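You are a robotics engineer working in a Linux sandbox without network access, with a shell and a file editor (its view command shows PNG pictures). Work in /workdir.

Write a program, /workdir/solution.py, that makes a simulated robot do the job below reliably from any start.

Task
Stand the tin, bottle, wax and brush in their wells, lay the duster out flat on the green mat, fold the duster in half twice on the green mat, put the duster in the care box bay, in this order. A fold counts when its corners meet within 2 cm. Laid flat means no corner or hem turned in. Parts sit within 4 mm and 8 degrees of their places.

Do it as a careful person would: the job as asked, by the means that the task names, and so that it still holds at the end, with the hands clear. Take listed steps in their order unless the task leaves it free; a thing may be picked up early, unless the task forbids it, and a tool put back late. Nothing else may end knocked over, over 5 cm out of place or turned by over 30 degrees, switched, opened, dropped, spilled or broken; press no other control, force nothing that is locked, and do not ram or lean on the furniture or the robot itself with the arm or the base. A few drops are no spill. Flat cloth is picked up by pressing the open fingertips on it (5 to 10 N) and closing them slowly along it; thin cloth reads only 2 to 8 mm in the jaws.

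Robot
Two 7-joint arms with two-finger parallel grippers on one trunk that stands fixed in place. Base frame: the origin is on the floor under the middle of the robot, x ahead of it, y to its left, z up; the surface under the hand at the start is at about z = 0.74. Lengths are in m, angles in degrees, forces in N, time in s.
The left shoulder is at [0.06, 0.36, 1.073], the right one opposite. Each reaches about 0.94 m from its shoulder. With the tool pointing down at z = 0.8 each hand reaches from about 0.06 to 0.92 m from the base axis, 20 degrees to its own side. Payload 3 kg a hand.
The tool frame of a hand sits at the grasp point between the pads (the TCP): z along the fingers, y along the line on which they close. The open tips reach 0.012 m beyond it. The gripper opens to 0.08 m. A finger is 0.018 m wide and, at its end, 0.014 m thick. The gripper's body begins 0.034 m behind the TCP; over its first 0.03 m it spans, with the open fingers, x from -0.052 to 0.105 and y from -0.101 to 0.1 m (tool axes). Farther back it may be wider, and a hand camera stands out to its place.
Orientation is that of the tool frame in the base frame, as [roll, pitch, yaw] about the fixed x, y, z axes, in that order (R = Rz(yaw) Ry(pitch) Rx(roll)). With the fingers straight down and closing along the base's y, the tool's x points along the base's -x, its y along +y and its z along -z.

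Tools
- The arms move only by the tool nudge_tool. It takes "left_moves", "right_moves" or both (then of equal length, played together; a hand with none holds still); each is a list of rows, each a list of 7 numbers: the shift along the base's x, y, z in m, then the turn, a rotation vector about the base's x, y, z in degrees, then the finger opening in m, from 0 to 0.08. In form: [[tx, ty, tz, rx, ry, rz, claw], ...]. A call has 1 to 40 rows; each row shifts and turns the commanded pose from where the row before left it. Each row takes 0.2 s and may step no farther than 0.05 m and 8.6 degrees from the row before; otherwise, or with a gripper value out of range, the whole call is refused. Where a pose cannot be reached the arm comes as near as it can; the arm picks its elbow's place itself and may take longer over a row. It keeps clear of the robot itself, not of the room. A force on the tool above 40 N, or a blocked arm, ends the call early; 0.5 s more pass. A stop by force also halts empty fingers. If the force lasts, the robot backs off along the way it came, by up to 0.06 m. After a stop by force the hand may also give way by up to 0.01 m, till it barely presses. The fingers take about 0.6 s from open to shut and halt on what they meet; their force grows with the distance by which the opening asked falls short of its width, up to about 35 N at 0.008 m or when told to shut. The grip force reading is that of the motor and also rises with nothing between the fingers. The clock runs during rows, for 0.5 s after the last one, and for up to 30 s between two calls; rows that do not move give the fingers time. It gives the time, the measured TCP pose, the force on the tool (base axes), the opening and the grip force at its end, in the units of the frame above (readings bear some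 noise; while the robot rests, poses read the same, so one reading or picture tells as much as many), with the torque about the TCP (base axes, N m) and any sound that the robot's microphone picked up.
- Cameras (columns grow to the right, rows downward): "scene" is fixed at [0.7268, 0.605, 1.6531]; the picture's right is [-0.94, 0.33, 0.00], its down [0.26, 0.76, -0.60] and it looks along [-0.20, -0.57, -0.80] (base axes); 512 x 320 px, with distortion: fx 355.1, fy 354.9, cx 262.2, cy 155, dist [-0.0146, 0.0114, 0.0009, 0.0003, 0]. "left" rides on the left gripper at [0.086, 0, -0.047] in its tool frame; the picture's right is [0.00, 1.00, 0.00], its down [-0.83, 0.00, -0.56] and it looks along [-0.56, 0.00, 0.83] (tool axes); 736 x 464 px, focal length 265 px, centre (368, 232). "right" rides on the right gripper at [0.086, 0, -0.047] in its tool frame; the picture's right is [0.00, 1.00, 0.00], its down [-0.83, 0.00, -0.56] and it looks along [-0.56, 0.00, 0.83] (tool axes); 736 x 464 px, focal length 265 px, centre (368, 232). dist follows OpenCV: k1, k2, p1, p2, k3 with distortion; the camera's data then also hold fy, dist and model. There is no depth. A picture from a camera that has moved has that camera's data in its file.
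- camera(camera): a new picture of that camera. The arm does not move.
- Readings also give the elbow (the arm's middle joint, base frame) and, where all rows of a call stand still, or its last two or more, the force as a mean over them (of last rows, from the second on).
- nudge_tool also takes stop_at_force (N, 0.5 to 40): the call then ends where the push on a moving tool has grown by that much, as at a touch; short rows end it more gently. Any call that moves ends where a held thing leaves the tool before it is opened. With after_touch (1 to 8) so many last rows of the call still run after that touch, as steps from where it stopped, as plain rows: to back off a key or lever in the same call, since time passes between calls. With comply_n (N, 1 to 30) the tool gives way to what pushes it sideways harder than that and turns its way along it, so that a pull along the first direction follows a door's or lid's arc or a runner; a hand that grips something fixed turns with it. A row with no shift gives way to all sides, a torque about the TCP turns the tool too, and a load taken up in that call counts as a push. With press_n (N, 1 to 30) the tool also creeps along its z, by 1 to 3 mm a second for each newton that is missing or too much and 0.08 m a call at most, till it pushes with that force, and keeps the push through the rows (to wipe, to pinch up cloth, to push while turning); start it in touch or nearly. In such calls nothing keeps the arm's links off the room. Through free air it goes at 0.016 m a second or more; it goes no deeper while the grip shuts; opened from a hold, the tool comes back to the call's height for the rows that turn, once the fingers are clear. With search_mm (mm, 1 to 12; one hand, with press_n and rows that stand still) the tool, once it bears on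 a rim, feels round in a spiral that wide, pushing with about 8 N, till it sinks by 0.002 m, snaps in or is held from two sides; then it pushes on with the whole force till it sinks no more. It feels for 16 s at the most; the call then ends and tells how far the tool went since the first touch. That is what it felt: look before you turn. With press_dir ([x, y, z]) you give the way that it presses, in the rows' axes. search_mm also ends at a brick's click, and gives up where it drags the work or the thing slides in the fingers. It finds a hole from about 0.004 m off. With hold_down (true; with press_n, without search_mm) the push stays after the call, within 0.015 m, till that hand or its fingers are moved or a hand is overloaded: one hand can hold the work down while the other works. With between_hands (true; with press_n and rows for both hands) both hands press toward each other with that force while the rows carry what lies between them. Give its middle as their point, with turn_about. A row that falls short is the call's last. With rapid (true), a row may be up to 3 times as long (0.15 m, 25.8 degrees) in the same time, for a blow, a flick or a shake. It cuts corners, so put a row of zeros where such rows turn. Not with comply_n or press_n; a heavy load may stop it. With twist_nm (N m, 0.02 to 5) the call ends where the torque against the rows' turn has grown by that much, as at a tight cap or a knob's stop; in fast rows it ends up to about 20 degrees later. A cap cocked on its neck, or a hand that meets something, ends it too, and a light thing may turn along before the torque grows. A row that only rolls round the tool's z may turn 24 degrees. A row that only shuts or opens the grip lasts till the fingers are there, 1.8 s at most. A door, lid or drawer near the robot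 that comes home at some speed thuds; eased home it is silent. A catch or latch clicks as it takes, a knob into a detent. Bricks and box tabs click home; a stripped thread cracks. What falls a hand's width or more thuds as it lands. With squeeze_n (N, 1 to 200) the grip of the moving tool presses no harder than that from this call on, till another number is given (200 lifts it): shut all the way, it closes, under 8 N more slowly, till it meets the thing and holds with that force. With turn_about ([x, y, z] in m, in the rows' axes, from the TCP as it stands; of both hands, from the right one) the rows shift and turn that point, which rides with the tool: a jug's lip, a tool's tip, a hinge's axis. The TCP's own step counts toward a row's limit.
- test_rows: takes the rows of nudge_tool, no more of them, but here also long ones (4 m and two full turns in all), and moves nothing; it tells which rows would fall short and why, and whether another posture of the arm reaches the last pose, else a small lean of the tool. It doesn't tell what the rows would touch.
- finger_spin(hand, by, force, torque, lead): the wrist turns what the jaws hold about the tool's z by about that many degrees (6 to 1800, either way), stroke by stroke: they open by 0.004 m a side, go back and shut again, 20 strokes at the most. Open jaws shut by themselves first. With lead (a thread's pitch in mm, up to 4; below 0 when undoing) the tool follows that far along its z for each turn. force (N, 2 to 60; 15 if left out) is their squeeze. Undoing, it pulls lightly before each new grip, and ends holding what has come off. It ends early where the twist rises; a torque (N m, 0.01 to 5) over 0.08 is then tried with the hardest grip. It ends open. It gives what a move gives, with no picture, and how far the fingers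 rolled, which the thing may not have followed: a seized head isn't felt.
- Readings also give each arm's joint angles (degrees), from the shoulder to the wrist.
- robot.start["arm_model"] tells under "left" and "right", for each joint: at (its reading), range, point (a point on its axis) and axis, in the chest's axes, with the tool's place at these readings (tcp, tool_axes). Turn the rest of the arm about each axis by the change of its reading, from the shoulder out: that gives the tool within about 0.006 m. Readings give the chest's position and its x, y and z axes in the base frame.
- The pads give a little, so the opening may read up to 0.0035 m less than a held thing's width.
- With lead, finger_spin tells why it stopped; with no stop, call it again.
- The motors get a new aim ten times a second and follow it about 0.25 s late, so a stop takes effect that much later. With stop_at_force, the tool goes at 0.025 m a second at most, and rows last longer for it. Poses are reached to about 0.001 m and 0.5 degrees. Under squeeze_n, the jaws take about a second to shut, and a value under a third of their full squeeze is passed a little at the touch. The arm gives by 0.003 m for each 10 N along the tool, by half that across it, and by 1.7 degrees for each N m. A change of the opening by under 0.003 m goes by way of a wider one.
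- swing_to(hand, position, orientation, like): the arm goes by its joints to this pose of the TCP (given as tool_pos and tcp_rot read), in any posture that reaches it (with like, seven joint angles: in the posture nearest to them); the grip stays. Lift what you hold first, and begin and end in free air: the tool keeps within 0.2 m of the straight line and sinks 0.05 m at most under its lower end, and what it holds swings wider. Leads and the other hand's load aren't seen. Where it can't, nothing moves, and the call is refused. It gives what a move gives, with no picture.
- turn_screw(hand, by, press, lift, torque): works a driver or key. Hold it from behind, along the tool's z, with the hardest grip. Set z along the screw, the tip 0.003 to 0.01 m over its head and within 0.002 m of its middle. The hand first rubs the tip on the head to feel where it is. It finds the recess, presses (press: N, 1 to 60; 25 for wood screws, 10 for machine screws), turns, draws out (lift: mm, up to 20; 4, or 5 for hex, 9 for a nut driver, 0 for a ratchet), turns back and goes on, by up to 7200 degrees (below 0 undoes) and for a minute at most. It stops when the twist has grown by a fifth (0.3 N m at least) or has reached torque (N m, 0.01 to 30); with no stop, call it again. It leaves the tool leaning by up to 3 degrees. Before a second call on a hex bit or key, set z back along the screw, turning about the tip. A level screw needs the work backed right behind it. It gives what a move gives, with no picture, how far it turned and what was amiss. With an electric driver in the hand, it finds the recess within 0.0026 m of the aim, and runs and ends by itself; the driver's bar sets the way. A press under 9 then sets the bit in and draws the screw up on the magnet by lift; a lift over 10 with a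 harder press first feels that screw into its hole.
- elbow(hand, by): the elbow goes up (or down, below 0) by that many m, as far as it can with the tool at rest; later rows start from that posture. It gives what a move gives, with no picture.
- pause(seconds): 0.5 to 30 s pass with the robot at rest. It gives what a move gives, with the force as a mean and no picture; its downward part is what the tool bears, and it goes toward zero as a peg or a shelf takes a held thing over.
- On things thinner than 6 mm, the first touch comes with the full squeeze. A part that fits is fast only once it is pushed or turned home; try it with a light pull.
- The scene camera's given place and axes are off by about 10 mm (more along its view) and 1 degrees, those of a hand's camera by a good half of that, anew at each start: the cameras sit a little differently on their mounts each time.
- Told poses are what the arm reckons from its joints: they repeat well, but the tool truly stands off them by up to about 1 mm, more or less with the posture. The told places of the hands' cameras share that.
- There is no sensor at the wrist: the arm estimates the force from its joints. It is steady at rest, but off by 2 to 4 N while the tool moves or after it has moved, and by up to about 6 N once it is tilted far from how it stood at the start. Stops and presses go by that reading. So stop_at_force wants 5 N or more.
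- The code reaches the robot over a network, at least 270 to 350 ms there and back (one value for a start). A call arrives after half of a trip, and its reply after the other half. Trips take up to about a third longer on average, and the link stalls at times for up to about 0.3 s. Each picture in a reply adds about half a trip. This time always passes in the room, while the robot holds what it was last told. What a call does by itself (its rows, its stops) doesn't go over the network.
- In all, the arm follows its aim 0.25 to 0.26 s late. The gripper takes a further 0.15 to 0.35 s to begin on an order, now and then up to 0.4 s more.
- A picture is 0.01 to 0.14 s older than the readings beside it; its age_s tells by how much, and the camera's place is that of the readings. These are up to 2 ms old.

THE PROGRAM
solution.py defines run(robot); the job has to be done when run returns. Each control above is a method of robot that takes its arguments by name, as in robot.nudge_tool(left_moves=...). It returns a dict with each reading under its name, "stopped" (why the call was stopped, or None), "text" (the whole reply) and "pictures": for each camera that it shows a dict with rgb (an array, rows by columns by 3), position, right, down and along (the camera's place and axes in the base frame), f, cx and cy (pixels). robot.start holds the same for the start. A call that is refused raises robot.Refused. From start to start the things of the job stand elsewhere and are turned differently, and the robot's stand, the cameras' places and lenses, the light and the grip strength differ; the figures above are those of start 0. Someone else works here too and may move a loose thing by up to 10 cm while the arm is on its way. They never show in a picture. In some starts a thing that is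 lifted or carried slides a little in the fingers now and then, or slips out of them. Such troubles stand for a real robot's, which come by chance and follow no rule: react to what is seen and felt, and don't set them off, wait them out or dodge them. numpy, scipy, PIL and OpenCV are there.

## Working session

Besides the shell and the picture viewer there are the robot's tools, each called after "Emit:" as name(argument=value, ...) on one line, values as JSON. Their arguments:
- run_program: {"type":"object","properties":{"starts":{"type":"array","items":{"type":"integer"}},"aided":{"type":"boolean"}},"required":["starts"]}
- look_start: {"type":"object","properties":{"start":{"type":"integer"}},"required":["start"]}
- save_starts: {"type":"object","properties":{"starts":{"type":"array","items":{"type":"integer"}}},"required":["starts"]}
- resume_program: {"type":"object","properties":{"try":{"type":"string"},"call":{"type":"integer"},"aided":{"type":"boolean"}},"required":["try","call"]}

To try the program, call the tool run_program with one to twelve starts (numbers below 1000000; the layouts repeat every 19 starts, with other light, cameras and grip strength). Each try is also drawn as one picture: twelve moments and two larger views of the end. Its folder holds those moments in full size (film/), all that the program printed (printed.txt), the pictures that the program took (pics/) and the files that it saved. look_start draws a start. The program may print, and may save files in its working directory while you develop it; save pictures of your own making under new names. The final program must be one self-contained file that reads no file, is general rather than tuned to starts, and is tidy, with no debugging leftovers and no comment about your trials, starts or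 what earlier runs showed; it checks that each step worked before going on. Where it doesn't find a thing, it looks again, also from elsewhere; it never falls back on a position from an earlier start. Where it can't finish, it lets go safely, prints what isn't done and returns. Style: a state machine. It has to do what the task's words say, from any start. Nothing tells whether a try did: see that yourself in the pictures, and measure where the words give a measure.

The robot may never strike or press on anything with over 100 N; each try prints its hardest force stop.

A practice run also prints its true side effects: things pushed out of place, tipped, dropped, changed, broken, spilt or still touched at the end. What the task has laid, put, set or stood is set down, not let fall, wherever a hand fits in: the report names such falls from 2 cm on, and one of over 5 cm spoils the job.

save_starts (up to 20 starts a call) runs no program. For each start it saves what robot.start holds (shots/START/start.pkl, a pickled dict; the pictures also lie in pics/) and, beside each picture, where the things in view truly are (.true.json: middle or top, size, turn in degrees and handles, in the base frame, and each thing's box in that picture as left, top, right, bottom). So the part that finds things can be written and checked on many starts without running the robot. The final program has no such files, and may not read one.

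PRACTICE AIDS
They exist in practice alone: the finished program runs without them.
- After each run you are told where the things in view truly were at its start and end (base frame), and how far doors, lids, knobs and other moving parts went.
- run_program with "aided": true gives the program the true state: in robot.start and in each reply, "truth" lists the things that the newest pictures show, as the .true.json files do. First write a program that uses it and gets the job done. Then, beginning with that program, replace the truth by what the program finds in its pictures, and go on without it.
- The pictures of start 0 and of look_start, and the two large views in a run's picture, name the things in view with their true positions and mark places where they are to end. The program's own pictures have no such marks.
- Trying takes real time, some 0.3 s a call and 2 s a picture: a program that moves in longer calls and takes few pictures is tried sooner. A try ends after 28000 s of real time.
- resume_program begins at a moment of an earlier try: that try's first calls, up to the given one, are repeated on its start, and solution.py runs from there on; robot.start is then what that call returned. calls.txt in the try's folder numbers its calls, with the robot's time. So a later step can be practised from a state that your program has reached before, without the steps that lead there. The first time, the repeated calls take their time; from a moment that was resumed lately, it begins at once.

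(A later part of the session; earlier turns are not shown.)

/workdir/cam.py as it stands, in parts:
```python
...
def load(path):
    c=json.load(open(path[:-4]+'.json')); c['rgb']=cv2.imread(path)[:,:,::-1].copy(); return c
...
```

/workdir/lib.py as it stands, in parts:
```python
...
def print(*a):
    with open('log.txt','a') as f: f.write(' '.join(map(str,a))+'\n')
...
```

```bash
cd /workdir && grep -n -E 'plan brush|sight brush|inserted|searched|seated\? brush|pic' runs/055_start41/log.txt | awk '/plan brush/{f=1} f' | head -24 | cut -c1-150; grep -n -A14 'sight brush' runs/055_start41/log.txt | grep -E '^[0-9]+.#[0-9]+ t' | cut -c1-220 | head -14; cat crop.py; cat src/d_parts.py
```

```text
122:plan brush True left 1.3262 [(-211.97156513352104, 35.00000000000001), (-179.86961095665907, 34.999609544534046)]
124:#68 pic 088_left.png
126:plan brush True left 1.4762 [(-212.14350360691773, 35.00000000000001), (-179.87017567759582, 35.0027143906106)]
131:#74 pic 095_left.png
132:sight brush 0.4992 ('ERR', [-1.4, 0.2, -6.1, 0.1]) slid [-1.8147, -0.4757, -4.5548] [0.0564, -0.9378, -0.0578] box 0.9028 [-0.0959, -0.9981, 0.175
134:#76 pic 098_left.png
135:sight brush 0.5213 ('ERR', [-1.4, -0.2, -0.3, 0.2]) slid [-0.1186, 0.5368, 5.9192] [-0.0554, 1.8703, 0.0546] box 0.8103 [-0.1964, -0.1414, -0.2144
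138:inserted [2.2351, -0.4697, 10.5493] [0.0, 0.0, 3.0]
140:searched [-0.6649, -0.5697, 2.2493] t: 172.2
152:#82 pic 105_left.png
153:seated? brush 0.52 [-0.4481, -0.4689, 0.0032] ('ERR', [-3.0, 0.8, -6.0, -0.9])
155:#84 pic 107_left.png
160:seated? brush 0.1261 [-0.0087, 0.534, -0.0003] ('ERR', [-2.6, 1.5, -6.0, -0.8])
163:plan brush False right 2.2918 [(-12.147039967487885, 45.999999999999986), (-72.14703996748787, 45.99999999999999)]
165:#88 pic 112_right.png
171:#92 pic 117_left.png
176:seated? brush 0.0928 [-0.0754, -0.6212, 0.002] ('ERR', [-2.4, 1.7, -6.0, -0.8])
178:plan brush False left 0.9096 [(-180.28631719052856, 23.999999999999996), (-180.28631719052862, 46.00000000000001)]
180:#95 pic 121_left.png
185:#98 pic 124_left.png
190:seated? brush 0.1495 [0.0319, -0.0031, 0.0004] ('ERR', [-2.9, 1.3, -6.0, -0.8])
192:plan brush True left 1.4283 [(-175.53966893864936, 48.00000000000001), (-179.83058685677986, 47.9992033144986)]
194:#101 pic 127_left.png
198:#103 pic 130_left.png
133-#75 t=163.8 r=256 left [0.7636, 0.0107, 0.8036] rot [180.0, -34.2, 0.2] F [0.6, -0.9, -0.2] w 0.0234 q [5, 59, 28, 80, -81, 31, -98]  
136-#77 t=165.8 r=261 left [0.7623, 0.0099, 0.7942] rot [-179.7, -35.6, 0.1] F [0.1, -1.8, 0.6] w 0.0234 q [6, 60, 26, 80, -84, 30, -95]  
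137-#78 t=167.7 r=264 left [0.7627, 0.0092, 0.7897] rot [179.9, -36.3, 0.3] F [0.1, -1.9, -0.5] w 0.0234 q [7, 60, 25, 80, -85, 30, -93] {'stop_at_force': 7} stopped in row 5 (left hand): the force on the tool changed by
139-#79 t=172.2 r=274 left [0.7598, 0.0091, 0.7814] rot [179.6, -42.6, 0.8] F [0.0, -0.8, 1.4] w 0.0231 q [11, 60, 20, 80, -96, 27, -79] {'press_n': 8, 'search_mm': 5, 'press_dir': [0, 0, -1]} stopped in row 2 (left hand
# crop.py cols size run:num ... : crops round the duster, enlarged
from dv import *
cols=int(sys.argv[1]); S=int(sys.argv[2]); ims=[]
for a in sys.argv[3:]:
    r,sel=a.split('='); d='runs/'+r
    for n in sel.split(','):
        f=glob.glob(f'{d}/pics/{int(n):03d}_*.png')[0]; im=cv2.imread(f)[:,:,::-1].astype(float)
        b=(im[...,2]>1.15*im[...,1])&(im[...,2]>1.3*im[...,0])&(im[...,2]>50)
        k,lab,st,_=cv2.connectedComponentsWithStats(b.astype(np.uint8)); x,y,w,h,_=st[1+np.argmax(st[1:,4])]
        m=max(w,h)//2+10; cx,cy=x+w//2,y+h//2
        c=cv2.getRectSubPix(im.astype(np.uint8),(int(2*m),int(2*m)),(float(cx),float(cy)))
        c=cv2.resize(c,(S,S),interpolation=cv2.INTER_CUBIC); c=np.clip((c.astype(float)-20)*1.5,0,255).astype(np.uint8)
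        cv2.putText(c,f'{r[:3]}/{r[9:]} {n}',(4,14),0,0.45,(255,255,0),1,cv2.LINE_AA); ims.append(c)
sheet(ims,cols)


# ------------------------------------------------------------------ the parts

def lathe(*profile):
    """Corner points of a round solid from (radius, height) pairs."""
    return np.concatenate([circle(0, 0, r, z, 32)[0] for r, z in profile])


def block(half_x, half_y, bottom, top, bevel):
    low, high = np.array([-half_x, -half_y, bottom]), np.array([half_x, half_y, top])
    insets = [bevel * np.array(k) for k in itertools.product((0, 0.3, 0.42, 1), repeat=3)
              if sorted(k) in ([0, 1, 1], [0.3, 0.3, 1], [0.42] * 3)]
    return np.concatenate([box_corners(low + inset, high - inset) for inset in insets])


def inside(hull, uv, margin):
    """Which pixels lie more than the margin within a convex polygon."""
    contour = hull.astype(np.float32)
    return np.array([cv2.pointPolygonTest(contour, (float(u), float(v)), True) > margin
                     for u, v in uv])


def silhouettes(solids, pose, view):
    """The visible outlines of convex solids, as points and tangents in their own frame."""
    rims = []
    for corners in solids:
        uv = view.project(placed(pose, corners))
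        order = cv2.convexHull(uv.astype(np.float32), returnPoints=False)[:, 0]
        rims.append((corners[order], uv[order]))
    eye = (view.eye.p - pose.p) @ pose.R
    curves = []
    for k, (rim, _) in enumerate(rims):
        ring = np.vstack([rim, rim[:1]])
        steps = np.diff(ring, axis=0)
        length = np.r_[0, np.cumsum(np.linalg.norm(steps, axis=1))]
        at = np.arange(0.001, length[-1], 0.002)
        piece = np.searchsorted(length, at) - 1
        tangents = steps[piece] / np.diff(length)[piece, None]
        points = ring[piece] + tangents * (at - length[piece])[:, None]
        keep = np.ones(len(points), bool)
        for j, (_, hull) in enumerate(rims):
            between = (solids[j].mean(0) - solids[k].mean(0))[2]
            if j != k and between * (eye[2] - solids[k][:, 2].mean() - between / 2) > 0:
                keep &= ~inside(hull, view.project(placed(pose, points)), -1.0)
        curves.append((points[keep], tangents[keep]))
    return curves


Layer = namedtuple("Layer", "corners top side")


class Part:
    """A part as a stack of convex layers with their colours; its origin is under its foot.

    Between the two heights of `label` its colour is not known.
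    """

    def __init__(self, name, key, layers, rests, is_round, sure, label=(0, 0)):
        self.name, self.key, self.layers, self.is_round = name, key, layers, is_round
        self.sure, self.label = sure, label
        self.solids = [layer.corners for layer in layers]
        self.corners = np.concatenate(self.solids)
        self.size = np.ptp(self.corners, axis=0)
        self.middle = self.size[2] / 2 * UP
        self.rests = [np.eye(3)] + [turn(r) for r in rests]
        self.paints = sorted({paint for layer in layers for paint in layer[1:]})
        self._cover(layers)

    def _cover(self, layers):
        """Spread points with their normals and paints over the outside."""
        random, skin = np.random.default_rng(0), []
        hulls = [ConvexHull(solid) for solid in self.solids]
        for layer, hull in zip(layers, hulls):
            faces = layer.corners[hull.simplices]
            areas = np.linalg.norm(np.cross(*np.diff(faces, axis=1).transpose(1, 0, 2)), axis=1)
            count = int(200 * hull.area / sum(h.area for h in hulls))
            picks = np.searchsorted(np.cumsum(areas) / areas.sum(), (np.arange(count) + 0.5) / count)
            points = (faces[picks] * random.dirichlet(np.ones(3), count)[..., None]).sum(1)
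            normals = hull.equations[picks, :3]
            paints = np.where(normals[:, 2] > 0.9, *[self.paints.index(p) for p in layer[1:]])
            out = np.all([((points + gap * normals) @ h.equations[:, :3].T + h.equations[:, 3]).max(1) > 0
                          for h in hulls for gap in (0.0001, 0.004)], 0)
            out &= (points[:, 2] <= self.label[0]) | (points[:, 2] > self.label[1])
            skin.append((points[out], normals[out], paints[out]))
        self.points, self.normals, self.paint = joined(*skin)

    def sunk(self, depth):
        """What shows of the part when it stands this deep in a well."""
        layers = [layer._replace(corners=np.maximum(layer.corners, [-1, -1, depth]))
                  for layer in self.layers]
        return Part(self.name, self.key, layers, [], self.is_round, self.sure, self.label)

    def resting(self, xy, yaw, rest, level):
        """The pose in which the part's middle is over xy and it lies on the given level."""
        R = turn(yaw * UP) @ rest
        return Pose(at_height(np.r_[xy[:2], 0] - R @ self.middle,
                              level - (self.corners @ R[2]).min()), R)

    def match(self, views, p, R):
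        """How well the colours in the views agree with each of many poses, from 0 to 1."""
        points = p[:, None] + self.points @ R.transpose(0, 2, 1)
        normals = self.normals @ R.transpose(0, 2, 1)
        spokes = np.array([compass(a)[:2] for a in range(0, 360, 30)])
        total, count = 0, 0.02
        for view in views:
            rays = view.eye.p - points
            distance = np.linalg.norm(rays, axis=2)
            uv = np.clip(view.project(points), -10, 2000)
            facing = np.maximum((rays * normals).sum(2) / distance, 0)
            weight = facing * sample(view.free, uv) / facing.sum(1, keepdims=True)
            alike = np.choose(self.paint, [sample(view.likeness(p), uv) for p in self.paints])
            rim = np.take_along_axis(uv, np.argmax(uv @ spokes.T, 1)[..., None], 1)
            halo = rim + spokes * (2 + 0.004 * view.focal[0] / distance.mean(1))[:, None, None]
            spill = sample(view.likeness(self.key), halo).mean(1)
            total = total + (weight * (alike - 0.7 * spill[:, None])).sum(1)
            count = count + weight.sum(1)
        return total / np.maximum(count, 0.5)

    def fit(self, views, pose, motions, reaches, least_match=0.0):
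        """Fit the outline to the edges, moving it by the motions: rows of a shift and a turn.

        Gives the pose, and how sure it is by both the edges and the colours.
        """

        def outline(x, near):
            moved, shown = (nudged(pose, v @ motions, self.middle) for v in (x, near))
            return [edges_of(view, moved, curve, layer.side) for view in views
                    for layer, curve in zip(self.layers, silhouettes(self.solids, shown, view))
                    if len(curve[0])]

        x, share = fit_outline(outline, np.zeros(len(motions)), np.ones(len(motions)), reaches)
        pose = nudged(pose, x @ motions, self.middle)
        self.last = share, float(self.match(views, pose.p[None], pose.R[None])[0])  # DEV
        return pose, share * max(least_match, float(self.match(views, pose.p[None], pose.R[None])[0]))


PARTS = {part.name: part for part in (
    Part("tin", "tin glare",
         [Layer(lathe((0.024, 0), (0.024, 0.018)), "tin", "tin"),
          Layer(lathe((0.0237, 0.018), (0.0237, 0.0265), (0.0225, 0.0278)), "pale", "pale black"),
          Layer(lathe((0.0212, 0.0278), (0.0212, 0.028)), "tin glare", "tin glare")],
         [(90, 0, 0), (180, 0, 0)], True, 0.4),
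    Part("bottle", "amber", [Layer(lathe((0.014, 0), (0.015, 0.001), (0.015, 0.052), (0.007, 0.06)),
                                   "amber", "amber"),
                             Layer(lathe((0.009, 0.0635), (0.009, 0.078)), "black sheen", "black")],
         [(90, 0, 0)], True, 0.45, (0.012, 0.045)),
    Part("wax", "wax", [Layer(block(0.017, 0.012, 0, 0.034, 0.0015), "wax", "wax")],
         [(90, 0, 0)], False, 0.7),
    Part("brush", "beech", [Layer(block(0.028, 0.011, 0, 0.016, 0.0005), "black", "black"),
                            Layer(block(0.029, 0.012, 0.016, 0.034, 0.004), "beech", "beech")],
         [(90, 0, 0)], False, 0.55))}
SLIDING = np.diag([0.004, 0.004, 0.0005, 0.3, 0.3, 6])
TIPPING = np.diag([0.004, 0.004, 0.002, 6, 6, 6])
LEANINGS = [turn((angle, 0, 0)) for angle in (30, 55)]


def ground_level(box, p):
    """Height of what a part would stand on at this place."""
    x, y, _ = (at_height(p, TABLE_Z) - box.p) @ box.R
    if abs(x) > BOX_HALF[0] or abs(y) > BOX_HALF[1]:
        return TABLE_Z
    return TABLE_Z + (INSERT_Z if x > INSERT_X else FLOOR_Z)


def likely_places(part, views, middle, half):
    """The spots that most look like a small patch of the part's key colour."""
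    height = 0.045 if part.name == "bottle" else 0.028
    chart = Chart(at_height(middle, TABLE_Z + height), half, 0.003)
    colour = chart.merge(views, lambda v: v.likeness(part.key))
    patch = cv2.GaussianBlur(colour, (0, 0), 3) - cv2.GaussianBlur(colour, (0, 0), 9)
    rows, columns = np.nonzero((patch == ndimage.maximum_filter(patch, 13)) & (patch > 0.02))
    return [chart.place((columns[k], rows[k])) for k in np.argsort(-patch[rows, columns])[:6]]


def search_round(part, views, spot, rest, level, random):
    """The best match of colours near a spot, by ever narrower random tries."""
    base = part.resting((0, 0), 0, rest, level)
    best = np.array([[spot[0], spot[1], 0.0]])
    for shift, spin in ((0.012, 180), (0.006, 60), (0.003, 25), (0.0015, 8)):
        tries = np.vstack([best, best[random.integers(len(best), size=150)]
                           + random.normal(size=(150, 3)) * (shift, shift, spin)])
        spins = Rotation.from_rotvec(tries[:, 2:] * UP, degrees=True).as_matrix()
        scores = part.match(views, tries * [1, 1, 0] + spins @ base.p, spins @ rest)
        best = tries[np.argsort(-scores)[:8]]
    return scores.max(), part.resting(best[0], best[0, 2], rest, level)


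def by_a_wall(box, p):
    """Whether a part at this place could lean on the rim of the box."""
    return abs((abs((at_height(p, TABLE_Z) - box.p) @ box.R)[:2] - BOX_HALF).max()) < 0.045


def find_part(part, views, box, middle, half):
    """Pose of a part that stands, lies or leans within a square, and how sure that is, from 0 to 1."""
    spots, found = likely_places(part, views, middle, half), [(None, 0.0)]
    random = np.random.default_rng(1)
    for rest in part.rests + LEANINGS:
        leans = 0.1 < abs(rest[2, 2]) < 0.99
        guesses = [search_round(part, views, s, rest, ground_level(box, s), random)
                   for s in spots + spots[:1] * 2 if not leans or by_a_wall(box, s)]
        for _, pose in sorted(guesses, key=lambda g: -g[0])[:4]:
            pose, sure = part.fit(views, pose, TIPPING if leans else SLIDING, (8, 5, 3, 2))
            found.append((pose, sure * (1 if rest[2, 2] > 0.99 else 0.8 if leans else 0.85)))
            log('  try', round(rest[2, 2], 2), sure, part.last, placed(pose, part.middle), pose.R[:, 2]) if V.get('talk') else 0  # DEV
        if max(sure for _, sure in found) > part.sure:
            break
    return max(found, key=lambda f: f[1])
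```

```bash
cd /workdir && cat src/e_plan.py
```

```text
# ------------------------------------------------------------------ planning a transfer

Obstacle = namedtuple("Obstacle", "pose half is_round")
Transfer = namedtuple("Transfer", "cost hand pick place goal width")
CARRY_Z = 0.78
RELEASE_GAP = 0.006


HAND_BODY = np.vstack([lattice((-0.021, -0.101, -0.036), (0.021, 0.101, -0.036), (3, 15, 1)),
                       lattice((-0.027, -0.101, -0.1), (0.027, 0.101, -0.056), (2, 15, 3)),
                       lattice((-0.052, -0.02, -0.074), (-0.035, 0.02, -0.034), (2, 3, 3)),
                       lattice((0.072, -0.018, -0.07), (0.105, 0.018, -0.034), (2, 3, 2)),
                       lattice((0.035, 0, -0.075), (0.06, 0, -0.075), (3, 1, 1))])
FINGER = np.vstack([lattice((-0.009, 0, -0.006), (0.009, 0.014, 0.012), (3, 3, 3)),
                    lattice((-0.011, 0.006, -0.034), (0.011, 0.026, -0.02), (2, 3, 2))])


def hand_points(jaw):
    finger = FINGER + [0, jaw / 2, 0]
    return np.vstack([finger, finger * [1, -1, 1], HAND_BODY])


def arm_balls(hand, pose):
    """Centres of balls of 0.058 m radius that hold the wrist and the forearm."""
    wrist = wrist_of(hand, pose)
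    return np.vstack([placed(pose, [(0, 0, -0.15), (0, 0, -WRIST_TO_TCP)]),
                      np.linspace(wrist, elbow_of(hand, wrist), 9)[:6]])


def gap_to(obstacles, points):
    """Least distance from the points to the table and the obstacles, below zero inside."""
    points = points.reshape(-1, 3)
    gap = points[:, 2].min() - TABLE_Z
    for pose, half, is_round in obstacles:
        local = abs((points - pose.p) @ pose.R)
        if is_round:
            local[:, 0], local[:, 1] = np.hypot(local[:, 0], local[:, 1]), 0
        out = local - half
        gap = min(gap, (np.linalg.norm(np.maximum(out, 0), axis=1) + np.minimum(out.max(1), 0)).min())
    return gap


def part_obstacles(part, pose):
    return [Obstacle(Pose(placed(pose, (solid.min(0) + solid.max(0)) / 2), pose.R),
                     np.ptp(solid, axis=0) / 2, part.is_round) for solid in part.solids]


def box_obstacles(box):
    x, y = BOX_HALF
    blocks = [((-x, -y, 0), (x, y, FLOOR_Z)), ((INSERT_X, -y, 0), (x, y, INSERT_Z)),
              ((-x, -y, 0), (BOX_WALL - x, y, RIM_Z)), ((x - BOX_WALL, -y, 0), (x, y, RIM_Z)),
              ((-x, -y, 0), (x, BOX_WALL - y, RIM_Z)), ((-x, y - BOX_WALL, 0), (x, y, RIM_Z))]
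    return [Obstacle(Pose(placed(box, (low + high) / 2), box.R), (high - low) / 2, False)
            for low, high in np.array(blocks)]


def well_pose(box, name):
    return Pose(placed(box, (WELL_X, WELL_Y[name], FLOOR_Z)), box.R)


def spun(pose, yaws):
    return [Pose(pose.p, turn(yaw * UP) @ pose.R) for yaw in yaws]


def grips(part, pose):
    """Ways to grip a part with level jaws: the tool's pose, the width held, and a cost."""
    corners = placed(pose, part.corners)
    middle, top = placed(pose, part.middle), corners[:, 2].max()
    upright, lying = abs(pose.R[2, 2]) > 0.97, abs(pose.R[2, 2]) < 0.2
    level_axis = pose.R[:, 0] if upright else pose.R[:, 2]
    step = 15 if upright and part.is_round else 90 if upright or lying else 180
    leans = (15, 0, -15, -25, -35, -42, -48) if upright else (45, 24, 12, 0, -20, -35, -46, -55, -70)
    if part.name == "bottle":
        middle = placed(pose, 0.05 * UP if upright else 0.042 * UP)
    for yaw, lean in itertools.product(bearing(level_axis) + np.arange(0, 360, step), leans):
        R = tool(yaw, lean)
        width, length = np.ptp(corners @ R[:, 1]), np.ptp(corners @ compass(yaw))
        tip = -(FINGER @ R[2]).min()
        z = top - (0.0115 if part.name == "tin" else 0.014) + tip
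        if part.name == "bottle" or not upright:
            z = max(middle[2], corners[:, 2].min() + tip + 0.004)
        shifts = [0] if part.is_round or lean > -30 else [0, length / 2 - 0.011, length / 2 - 0.006]
        for shift in shifts if width < 0.066 else []:
            cost = (lean / 60) ** 2 + 20 * shift + 0.3 * (width > length + 0.002)
            yield Pose(at_height(middle + shift * compass(yaw), z), R), width, cost


class Planner:
    """Finds grips and routes that keep the hand and its load off the things round it."""

    def __init__(self, box, parts, duster):
        self.box, self.parts, self.duster = box, parts, duster

    def obstacles(self, but):
        return box_obstacles(self.box) + [o for name, pose in self.parts.items() if name != but
                                          for o in part_obstacles(PARTS[name], pose)]

    def on_duster(self, points):
        """Share of the points that may be in the heap of cloth."""
        points = points.reshape(-1, 3)
        low = points[points[:, 2] < TABLE_Z + 0.05]
        return (self.duster.query(low[:, :2])[0] < 0.005).sum() / len(points)

    def standing_cost(self, hand, pose, jaw, obstacles):
        """Cost of bringing the hand straight down to a pose; infinite if that can't be done."""
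        if not (within_reach(hand, pose) and within_reach(hand, raised(pose, 0.06))
                and pose.p[1] * SIDE[hand] > -0.3):
            return np.inf
        lifts = np.arange(0, 0.07, 0.012)[:, None, None] * UP
        points = placed(pose, hand_points(jaw))
        fingers, body = points[:2 * len(FINGER)], points[2 * len(FINGER):]
        gap = min(gap_to(obstacles, body + lifts), gap_to(obstacles, fingers + lifts) + 0.003,
                  gap_to(obstacles, arm_balls(hand, pose)) - 0.058)
        if gap < 0.0025:
            return np.inf
        return (150 * max(0, 0.009 - gap) + 40 * max(0, 0.02 - spare_reach(hand, pose))
                + 3 * self.on_duster(fingers))

    def release_pose(self, place, width):
        """The place pose, raised as far as the fingers need to clear the rim of the box."""
        fingers = placed(place, hand_points(width + RELEASE_GAP))[:2 * len(FINGER)]
        for lift in np.arange(0, 0.0065, 0.001):
            if gap_to(box_obstacles(self.box), fingers + lift * UP) > 0.001:
                break
        return raised(place, lift)

    def transfers(self, part, pose, goals):
        """All ways to move a part to one of the goals in one grip, the best first."""
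        obstacles, own = self.obstacles(part.name), part_obstacles(part, pose)
        found, known = [], {}
        for hand, (pick, width, cost) in itertools.product(HANDS, list(grips(part, pose))):
            cost += self.standing_cost(hand, pick, width + 0.014, obstacles)
            if cost == np.inf or gap_to(own, placed(pick, HAND_BODY)) < 0.003:
                continue
            for goal in goals:
                place = chain(goal, chain(inverse(pose), pick))
                key = (hand, *np.round(np.r_[place.p * 500, place.R.ravel() * 20]))
                if key not in known:
                    known[key] = self.standing_cost(hand, self.release_pose(place, width),
                                                    width + RELEASE_GAP, obstacles)
                if known[key] < np.inf:
                    twist = unwound_yaw(hand, place)[1] - unwound_yaw(hand, pick)[1]
                    found.append(Transfer(cost + known[key] + (twist / 200) ** 2,
                                          hand, pick, place, goal, width))
        return sorted(found, key=lambda transfer: transfer.cost)

    def to_well(self, part, pose):
        yaws = range(0, 360, 15 if part.is_round else 180)
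        return self.transfers(part, pose, spun(well_pose(self.box, part.name), yaws))

    def to_bay(self, part, pose, most):
        """Ways to set a part down in the bay for a new grip, righted by so many degrees at most."""
        axis = np.cross(pose.R[:, 2], UP)
        tilt = np.degrees(np.arctan2(norm(axis), pose.R[2, 2]))
        rest = turn(min(most, tilt) * (unit(axis) if norm(axis) > 0.05 else pose.R[:, 0])) @ pose.R
        goals, others = [], self.obstacles(part.name)[len(box_obstacles(self.box)):]
        for y in (0.0, -0.05, 0.05):
            spot = placed(self.box, BAY_MIDDLE + [0, y, 0])
            if gap_to(others, spot + 0.03 * UP) > 0.029:
                goals += [part.resting(spot, yaw, rest, spot[2]) for yaw in range(0, 360, 30)]
        return self.transfers(part, pose, goals)

    def route(self, part, transfer, end):
        """Way points from the pick to the end pose, low but clear of everything."""
        hand, pick = transfer.hand, transfer.pick
        load = placed(chain(inverse(transfer.place), transfer.goal), part.points)
        points = np.vstack([load, hand_points(transfer.width)])
        obstacles, best = self.obstacles(part.name), (np.inf, None)
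        detours = [None] + [BAY_MIDDLE + [x, y, 0] for x in (0, -0.1, -0.2) for y in (0, -0.1, 0.1)]

        def at_level(pose, z):
            return raised(pose, z - placed(pose, load)[:, 2].min())

        for z, detour in itertools.product((CARRY_Z, CARRY_Z + 0.015, CARRY_Z + 0.06), detours):
            way = [at_level(pick, z), at_level(end, z)]
            if detour is not None:
                halfway = blend(hand, *way, [0.5])[0]
                way.insert(1, at_level(Pose(placed(self.box, detour), halfway.R), z))
            poses = [p for a, b in zip(way, way[1:]) for p in blend(hand, a, b, np.linspace(0, 1, 20))]
            cloud = np.array([placed(p, points) for p in poses])
            gap = min(gap_to(obstacles, cloud), gap_to(
                obstacles, np.array([arm_balls(hand, p) for p in poses])) - 0.058)
            cost = (sum(norm(b.p - a.p) for a, b in zip(way, way[1:])) + 20 * (z - CARRY_Z)
                    + 300 * max(0, 0.006 - gap) + 30 * max(0, 0.013 - gap)
                    + 10 * self.on_duster(cloud[:, :len(load)]))
            if cost < best[0] and all(within_reach(hand, p) for p in poses):
                best = (cost, way + [end])
        return best[1]
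```

```bash
cd /workdir && cat src/b_arms.py && cat src/a_head.py && python3 -c "
import pickle,glob
s=pickle.load(open(glob.glob('shots/*/start.pkl')[0],'rb'))
print([j['range'] for j in s['arm_model']['left']['joints']] if 'joints' in s['arm_model']['left'] else s['arm_model']['left'])
" | cut -c1-600
```

```text
# ------------------------------------------------------------------ arms

UPPER_ARM, FOREARM, WRIST_OFFSET, WRIST_TO_TCP = 0.3266, 0.3928, 0.088, 0.207


def shoulder(hand):
    return np.array([0.06, 0.36 * SIDE[hand], 1.073])


def wrist_of(hand, pose):
    """The wrist centre: on a ring round the tool's axis, on the side of the shoulder."""
    z = pose.R[:, 2]
    ring = pose.p - WRIST_TO_TCP * z
    home = shoulder(hand) - ring
    return ring + WRIST_OFFSET * unit(home - (home @ z) * z)


def spare_reach(hand, pose):
    return UPPER_ARM + FOREARM - norm(wrist_of(hand, pose) - shoulder(hand))


def unwound_yaw(hand, pose):
    """Tilt and yaw of a pose, the yaw on the branch that the last joint can reach."""
    tilt, yaw = tilt_and_yaw(pose.R)
    middle = bearing(pose.p - shoulder(hand)) - 45 * SIDE[hand]
    return tilt, middle + wrap(yaw - middle)


def blend(hand, a, b, shares):
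    (tilt_a, yaw_a), (tilt_b, yaw_b) = unwound_yaw(hand, a), unwound_yaw(hand, b)
    return [Pose(a.p + s * (b.p - a.p),
                 turn(tilt_a + s * (tilt_b - tilt_a)) @ tool(yaw_a + s * (yaw_b - yaw_a)))
            for s in shares]


def swept_angle(hand, a, b):
    poses = blend(hand, a, b, np.linspace(0, 1, 9))
    return 8 * max(norm(turn_of(v.R @ u.R.T)) for u, v in zip(poses, poses[1:]))


def elbow_of(hand, wrist):
    """The elbow when it stands straight above the line from the shoulder to the wrist."""
    line = wrist - shoulder(hand)
    along = np.clip((norm(line) ** 2 + UPPER_ARM ** 2 - FOREARM ** 2) / (2 * norm(line)),
                    -UPPER_ARM, UPPER_ARM)
    lift = unit(np.cross(np.cross(line, UP), line)) * np.sqrt(UPPER_ARM ** 2 - along ** 2)
    return shoulder(hand) + along * unit(line) + lift


def within_reach(hand, pose, spare=0.002):
    roll = unwound_yaw(hand, pose)[1] - bearing(pose.p - shoulder(hand)) + 45 * SIDE[hand]
    return spare < spare_reach(hand, pose) < 0.5 and abs(roll) < 155


def raised(pose, by):
    return Pose(pose.p + by * UP, pose.R)


def still(hand, rows=2):
    """A way point that lets the arm settle."""
    return {hand: None, "rows": rows}


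PARK = {h: Pose(np.array([0.4, 0.58 * SIDE[h], 1.02]), tool(-45 * SIDE[h])) for h in HANDS}
PARK_JOINTS = [-33, -21, 0, 149, 0, 53, -78]
CLEAR_Z = 0.9


class Arms:
    """Turns way points into rows, and keeps the newest readings and the commanded poses."""

    def __init__(self, robot):
        self.robot = robot
        self.reading = robot.start
        self.aim = {h: self.pose(h) for h in HANDS}
        self.jaw = {h: float(np.clip(self.width(h), 0, 0.08)) for h in HANDS}

    def pose(self, hand):
        R = Rotation.from_euler("xyz", self.reading[hand + "_tcp_rot"], degrees=True).as_matrix()
        return Pose(np.array(self.reading[hand + "_tool_pos"], float), R)

    def width(self, hand):
        return self.reading[hand + "_width"]

    def _rows(self, way, step, degrees):
        hands = [h for h in HANDS if any(h in point or h + "_jaw" in point for point in way)]
        aim, jaw, rows = dict(self.aim), dict(self.jaw), {h + "_moves": [] for h in hands}
        for point in way:
            goal = {h: aim[h] if point.get(h) is None else point[h] for h in hands}
            goal = {h: g if isinstance(g, Pose) else Pose(np.array(g, float), aim[h].R)
                    for h, g in goal.items()}
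            count = max(max(norm(goal[h].p - aim[h].p) / point.get("step", step),
                            swept_angle(h, aim[h], goal[h]) / degrees) for h in hands)
            count = max(int(np.ceil(count - 1e-6)), point.get("rows", 1))
            for h in hands:
                jaw[h] = float(np.clip(point.get(h + "_jaw", jaw[h]), 0, 0.08))
                poses = blend(h, aim[h], goal[h], np.linspace(0, 1, count + 1))
                rows[h + "_moves"] += [
                    [*map(float, v.p - u.p), *map(float, turn_of(v.R @ u.R.T)), jaw[h]]
                    for u, v in zip(poses, poses[1:])]
                aim[h] = goal[h]
        return rows, {h: aim[h] for h in hands}, jaw

    def feel(self, *way, step=0.049, **options):
        """Go through the way points; gives why the move was stopped, or None.

        A way point maps "left" and "right" to a pose or a position, "left_jaw" and
        "right_jaw" to an opening, and may set its own "step" and least number of "rows".
        """
        rows, aim, self.jaw = self._rows(way, step, 8.3)
        for first in range(0, max(map(len, rows.values())), 40):
            part = {name: moves[first:first + 40] for name, moves in rows.items()}
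            self.reading = self.robot.nudge_tool(**part, **options)
            if self.reading["stopped"]:
                break
        for h in HANDS if self.reading["stopped"] else aim:
            now = self.pose(h)
            as_asked = not self.reading["stopped"] and "press_n" not in options and (
                norm(now.p - aim[h].p) < 0.003 and norm(turn_of(now.R @ aim[h].R.T)) < 1.5)
            self.aim[h] = aim[h] if as_asked else now
        return self.reading["stopped"]

    def move(self, *way, **options):
        """Like feel, for a move that has to arrive."""
        goals = self._rows(way, 1, 180)[1]
        stopped = self.feel(*way, **options)
        if stopped:
            raise Setback(stopped)
        for hand, goal in goals.items():
            if norm(self.pose(hand).p - goal.p) > 0.012:
                raise Setback(f"the {hand} arm fell short")

    def can_follow(self, *way):
        rows = self._rows([{h: point[h] for h in HANDS if h in point} for point in way], 0.3, 45)[0]
        return "short" not in self.robot.test_rows(**rows)["text"]

    def overhead(self, **goals):
        """Way points that take hands to their goals over the top of everything on the table."""
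        def lifted(poses):
            return {h: raised(poses[h], max(0.0, CLEAR_Z - poses[h].p[2])) for h in goals}

        return [lifted(self.aim), lifted(goals), goals]

    def park(self, *hands):
        """Move hands out of the way, and untwist their arms there."""
        away = {h: PARK[h] for h in hands if norm(self.aim[h].p - PARK[h].p) > 0.02}
        if away:
            self.feel(*self.overhead(**away))
        for hand in hands:
            joints = np.array(self.reading[hand + "_joint angles"])
            if abs(joints - PARK_JOINTS).max() > 30:
                angles = Rotation.from_matrix(PARK[hand].R).as_euler("xyz", degrees=True)
                self.reading = self.robot.swing_to(
                    hand=hand, position=PARK[hand].p.tolist(), orientation=angles.tolist(),
                    like=PARK_JOINTS)
                self.aim[hand] = self.pose(hand)
import copy
import itertools
from collections import Counter, namedtuple

import cv2
import numpy as np
from scipy import ndimage
from scipy.spatial import ConvexHull, cKDTree
from scipy.spatial.distance import cdist
from scipy.spatial.transform import Rotation

HANDS = ("left", "right")
SIDE = {"left": 1, "right": -1}
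OTHER = {"left": "right", "right": "left"}
TABLE_Z = 0.74
UP = np.array([0.0, 0.0, 1.0])


class Setback(Exception):
    """A step did not work; the state machine looks again and goes on from what it sees."""


# ------------------------------------------------------------------ geometry

Pose = namedtuple("Pose", "p R")
DOWN = np.diag([-1.0, 1.0, -1.0])


def turn(vector):
    """Rotation matrix of a rotation vector in degrees."""
    return Rotation.from_rotvec(np.asarray(vector, float), degrees=True).as_matrix()


def turn_of(R):
    return Rotation.from_matrix(R).as_rotvec(degrees=True)


def compass(angle):
    return np.array([np.cos(np.radians(angle)), np.sin(np.radians(angle)), 0.0])


def bearing(v):
    return float(np.degrees(np.arctan2(v[1], v[0])))


def wrap(angle, period=360.0):
    return (angle + period / 2) % period - period / 2


def norm(v):
    return float(np.linalg.norm(v))


def unit(v):
    return np.asarray(v, float) / max(norm(v), 1e-9)


def at_height(p, z):
    return np.array([p[0], p[1], z])


def placed(pose, points):
    """Points given in the frame of a pose, in the base frame."""
    return pose.p + np.asarray(points) @ pose.R.T


def chain(a, b):
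    """Pose b, given in the frame of pose a, in the base frame."""
    return Pose(placed(a, b.p), a.R @ b.R)


def inverse(pose):
    return Pose(-pose.p @ pose.R, pose.R.T)


def level_pose(x, y, yaw, z=TABLE_Z):
    return Pose(np.array([x, y, z]), turn(yaw * UP))


def tool(yaw, lean=0.0, heading=None):
    """Tool turned by yaw from straight down, its fingers then swung by lean towards heading.

    At yaw 0 the jaws close along y and the camera is on the robot's side.  With the heading
    left out, a positive lean lowers the camera and a negative one raises it.
    """
    heading = yaw if heading is None else heading
    return turn(lean * compass(heading - 90)) @ turn(yaw * UP) @ DOWN


def tilt_and_yaw(R):
    axis = np.cross(-UP, R[:, 2])
    tilt = unit(axis) * np.degrees(np.arctan2(norm(axis), -R[2, 2]))
    return tilt, bearing(-(turn(-tilt) @ R)[:, 0])
{'at': [6.51, 3.42, 4.41, 118.71, -0.3, 57.85, 11.14], 'range': [[-164.0, 164.0], [-99.0, 99.0], [-164.0, 164.0], [6.0, 174.0], [-164.0, 164.0], [-33.0, 179.0], [-209.0, 119.0]], 'point': [[0.06, 0.36, 0.0], [0.06, 0.36, 0.0], [0.0788, 0.3579, 0.3154], [0.1596, 0.3423, 0.3105], [0.5219, 0.2718, 0.1762], [0.5219, 0.2718, 0.1762], [0.6083, 0.2549, 0.0692]], 'axis': [[0.0, 0.0, -1.0], [0.1134, 0.9936, 0.0], [-0.0593, 0.0068, -0.9982], [0.1893, 0.9819, -0.0046], [-0.8311, 0.1627, 0.5318], [0.192, 0.9814, -0.0001], [-0.0004, 0.0002, 1.0]], 'slides': [False, False, False, False, False, False, False]
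```

```bash
cd /workdir && sed -n 122,153p runs/055_start41/log.txt | cut -c1-420 | grep -v pic | cut -c1-330; grep -n '^ *79\b' runs/055_start41/calls.txt | cut -c1-300
```

```text
plan brush True left 1.3262 [(-211.97156513352104, 35.00000000000001), (-179.86961095665907, 34.999609544534046)]
#67 t=148.2 r=229 left [0.4841, -0.061, 0.8442] rot [-179.7, -34.8, -32.0] F [0.2, -1.2, -0.1] w 0.0801 q [7, 32, 34, 122, -110, 18, -76]  
close brush 0.8397 ('ERR', [-1.3, 0.3, 0.0, -0.1])
plan brush True left 1.4762 [(-212.14350360691773, 35.00000000000001), (-179.87017567759582, 35.0027143906106)]
#70 t=152.1 r=236 left [0.4836, -0.0607, 0.8342] rot [-179.7, -34.8, -32.3] F [0.0, -1.4, 0.7] w 0.0384 q [7, 34, 33, 122, -112, 18, -74]  
#71 t=155.3 r=239 left [0.484, -0.0614, 0.7742] rot [-179.7, -34.9, -32.3] F [-0.4, -2.2, 0.7] w 0.0384 q [8, 43, 33, 118, -123, 22, -67] {'stop_at_force': 9} 
#72 t=157.2 r=243 left [0.484, -0.0613, 0.774] rot [-179.7, -34.9, -32.3] F [-0.2, -2.1, 0.9] w 0.0234 q [8, 43, 33, 118, -123, 22, -67]  
#73 t=161.6 r=251 left [0.7617, 0.0116, 0.8135] rot [-179.9, -35.0, 0.1] F [-0.5, -0.9, -0.3] w 0.0234 q [5, 58, 28, 82, -82, 31, -97]  
sight brush 0.4992 ('ERR', [-1.4, 0.2, -6.1, 0.1]) slid [-1.8147, -0.4757, -4.5548] [0.0564, -0.9378, -0.0578] box 0.9028 [-0.0959, -0.9981, 0.1751]
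#75 t=163.8 r=256 left [0.7636, 0.0107, 0.8036] rot [180.0, -34.2, 0.2] F [0.6, -0.9, -0.2] w 0.0234 q [5, 59, 28, 80, -81, 31, -98]  
sight brush 0.5213 ('ERR', [-1.4, -0.2, -0.3, 0.2]) slid [-0.1186, 0.5368, 5.9192] [-0.0554, 1.8703, 0.0546] box 0.8103 [-0.1964, -0.1414, -0.2144]
#77 t=165.8 r=261 left [0.7623, 0.0099, 0.7942] rot [-179.7, -35.6, 0.1] F [0.1, -1.8, 0.6] w 0.0234 q [6, 60, 26, 80, -84, 30, -95]  
#78 t=167.7 r=264 left [0.7627, 0.0092, 0.7897] rot [179.9, -36.3, 0.3] F [0.1, -1.9, -0.5] w 0.0234 q [7, 60, 25, 80, -85, 30, -93] {'stop_at_force': 7} stopped in row 5 (left hand): the force on the tool changed by as much as was asked; the commanded pose now lies on the row's line, as far along as the tool got
inserted [2.2351, -0.4697, 10.5493] [0.0, 0.0, 3.0]
#79 t=172.2 r=274 left [0.7598, 0.0091, 0.7814] rot [179.6, -42.6, 0.8] F [0.0, -0.8, 1.4] w 0.0231 q [11, 60, 20, 80, -96, 27, -79] {'press_n': 8, 'search_mm': 5, 'press_dir': [0, 0, -1]} stopped in row 2 (left hand): it sank and bears again, or is held from two sides; the commanded pose is now the measured one
searched [-0.6649, -0.5697, 2.2493] t: 172.2
left_tool_pos: [0.7598, 0.0091, 0.7814]
left_tcp_rot: [179.6, -42.6, 0.8]
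left_ft_force: [0.0, -0.8, 1.4]
left_mean force: [-1.8, -1.67, 6.78]
left_wrist_torque: [0.07, 0.09, -0.08]
left_width: 0.0231
left_grip_force: 37.7
left_joint angles: [11.0, 59.5, 19.8, 80.3, -96.1, 27.1, -78.8]
left
#80 t=173.9 r=276 left [0.7598, 0.0091, 0.7814] rot [179.6, -42.6, 0.8] F [0.3, -0.7, 0.4] w 0.0303 q [11, 60, 20, 80, -96, 27, -79]  
#81 t=176.0 r=279 left [0.76, 0.0095, 0.8511] rot [179.6, -42.6, 0.8] F [0.0, -2.1, -0.3] w 0.0303 q [9, 51, 22, 86, -90, 28, -85]  
seated? brush 0.52 [-0.4481, -0.4689, 0.0032] ('ERR', [-3.0, 0.8, -6.0, -0.9])
79:79 172.2 s nudge_tool
```

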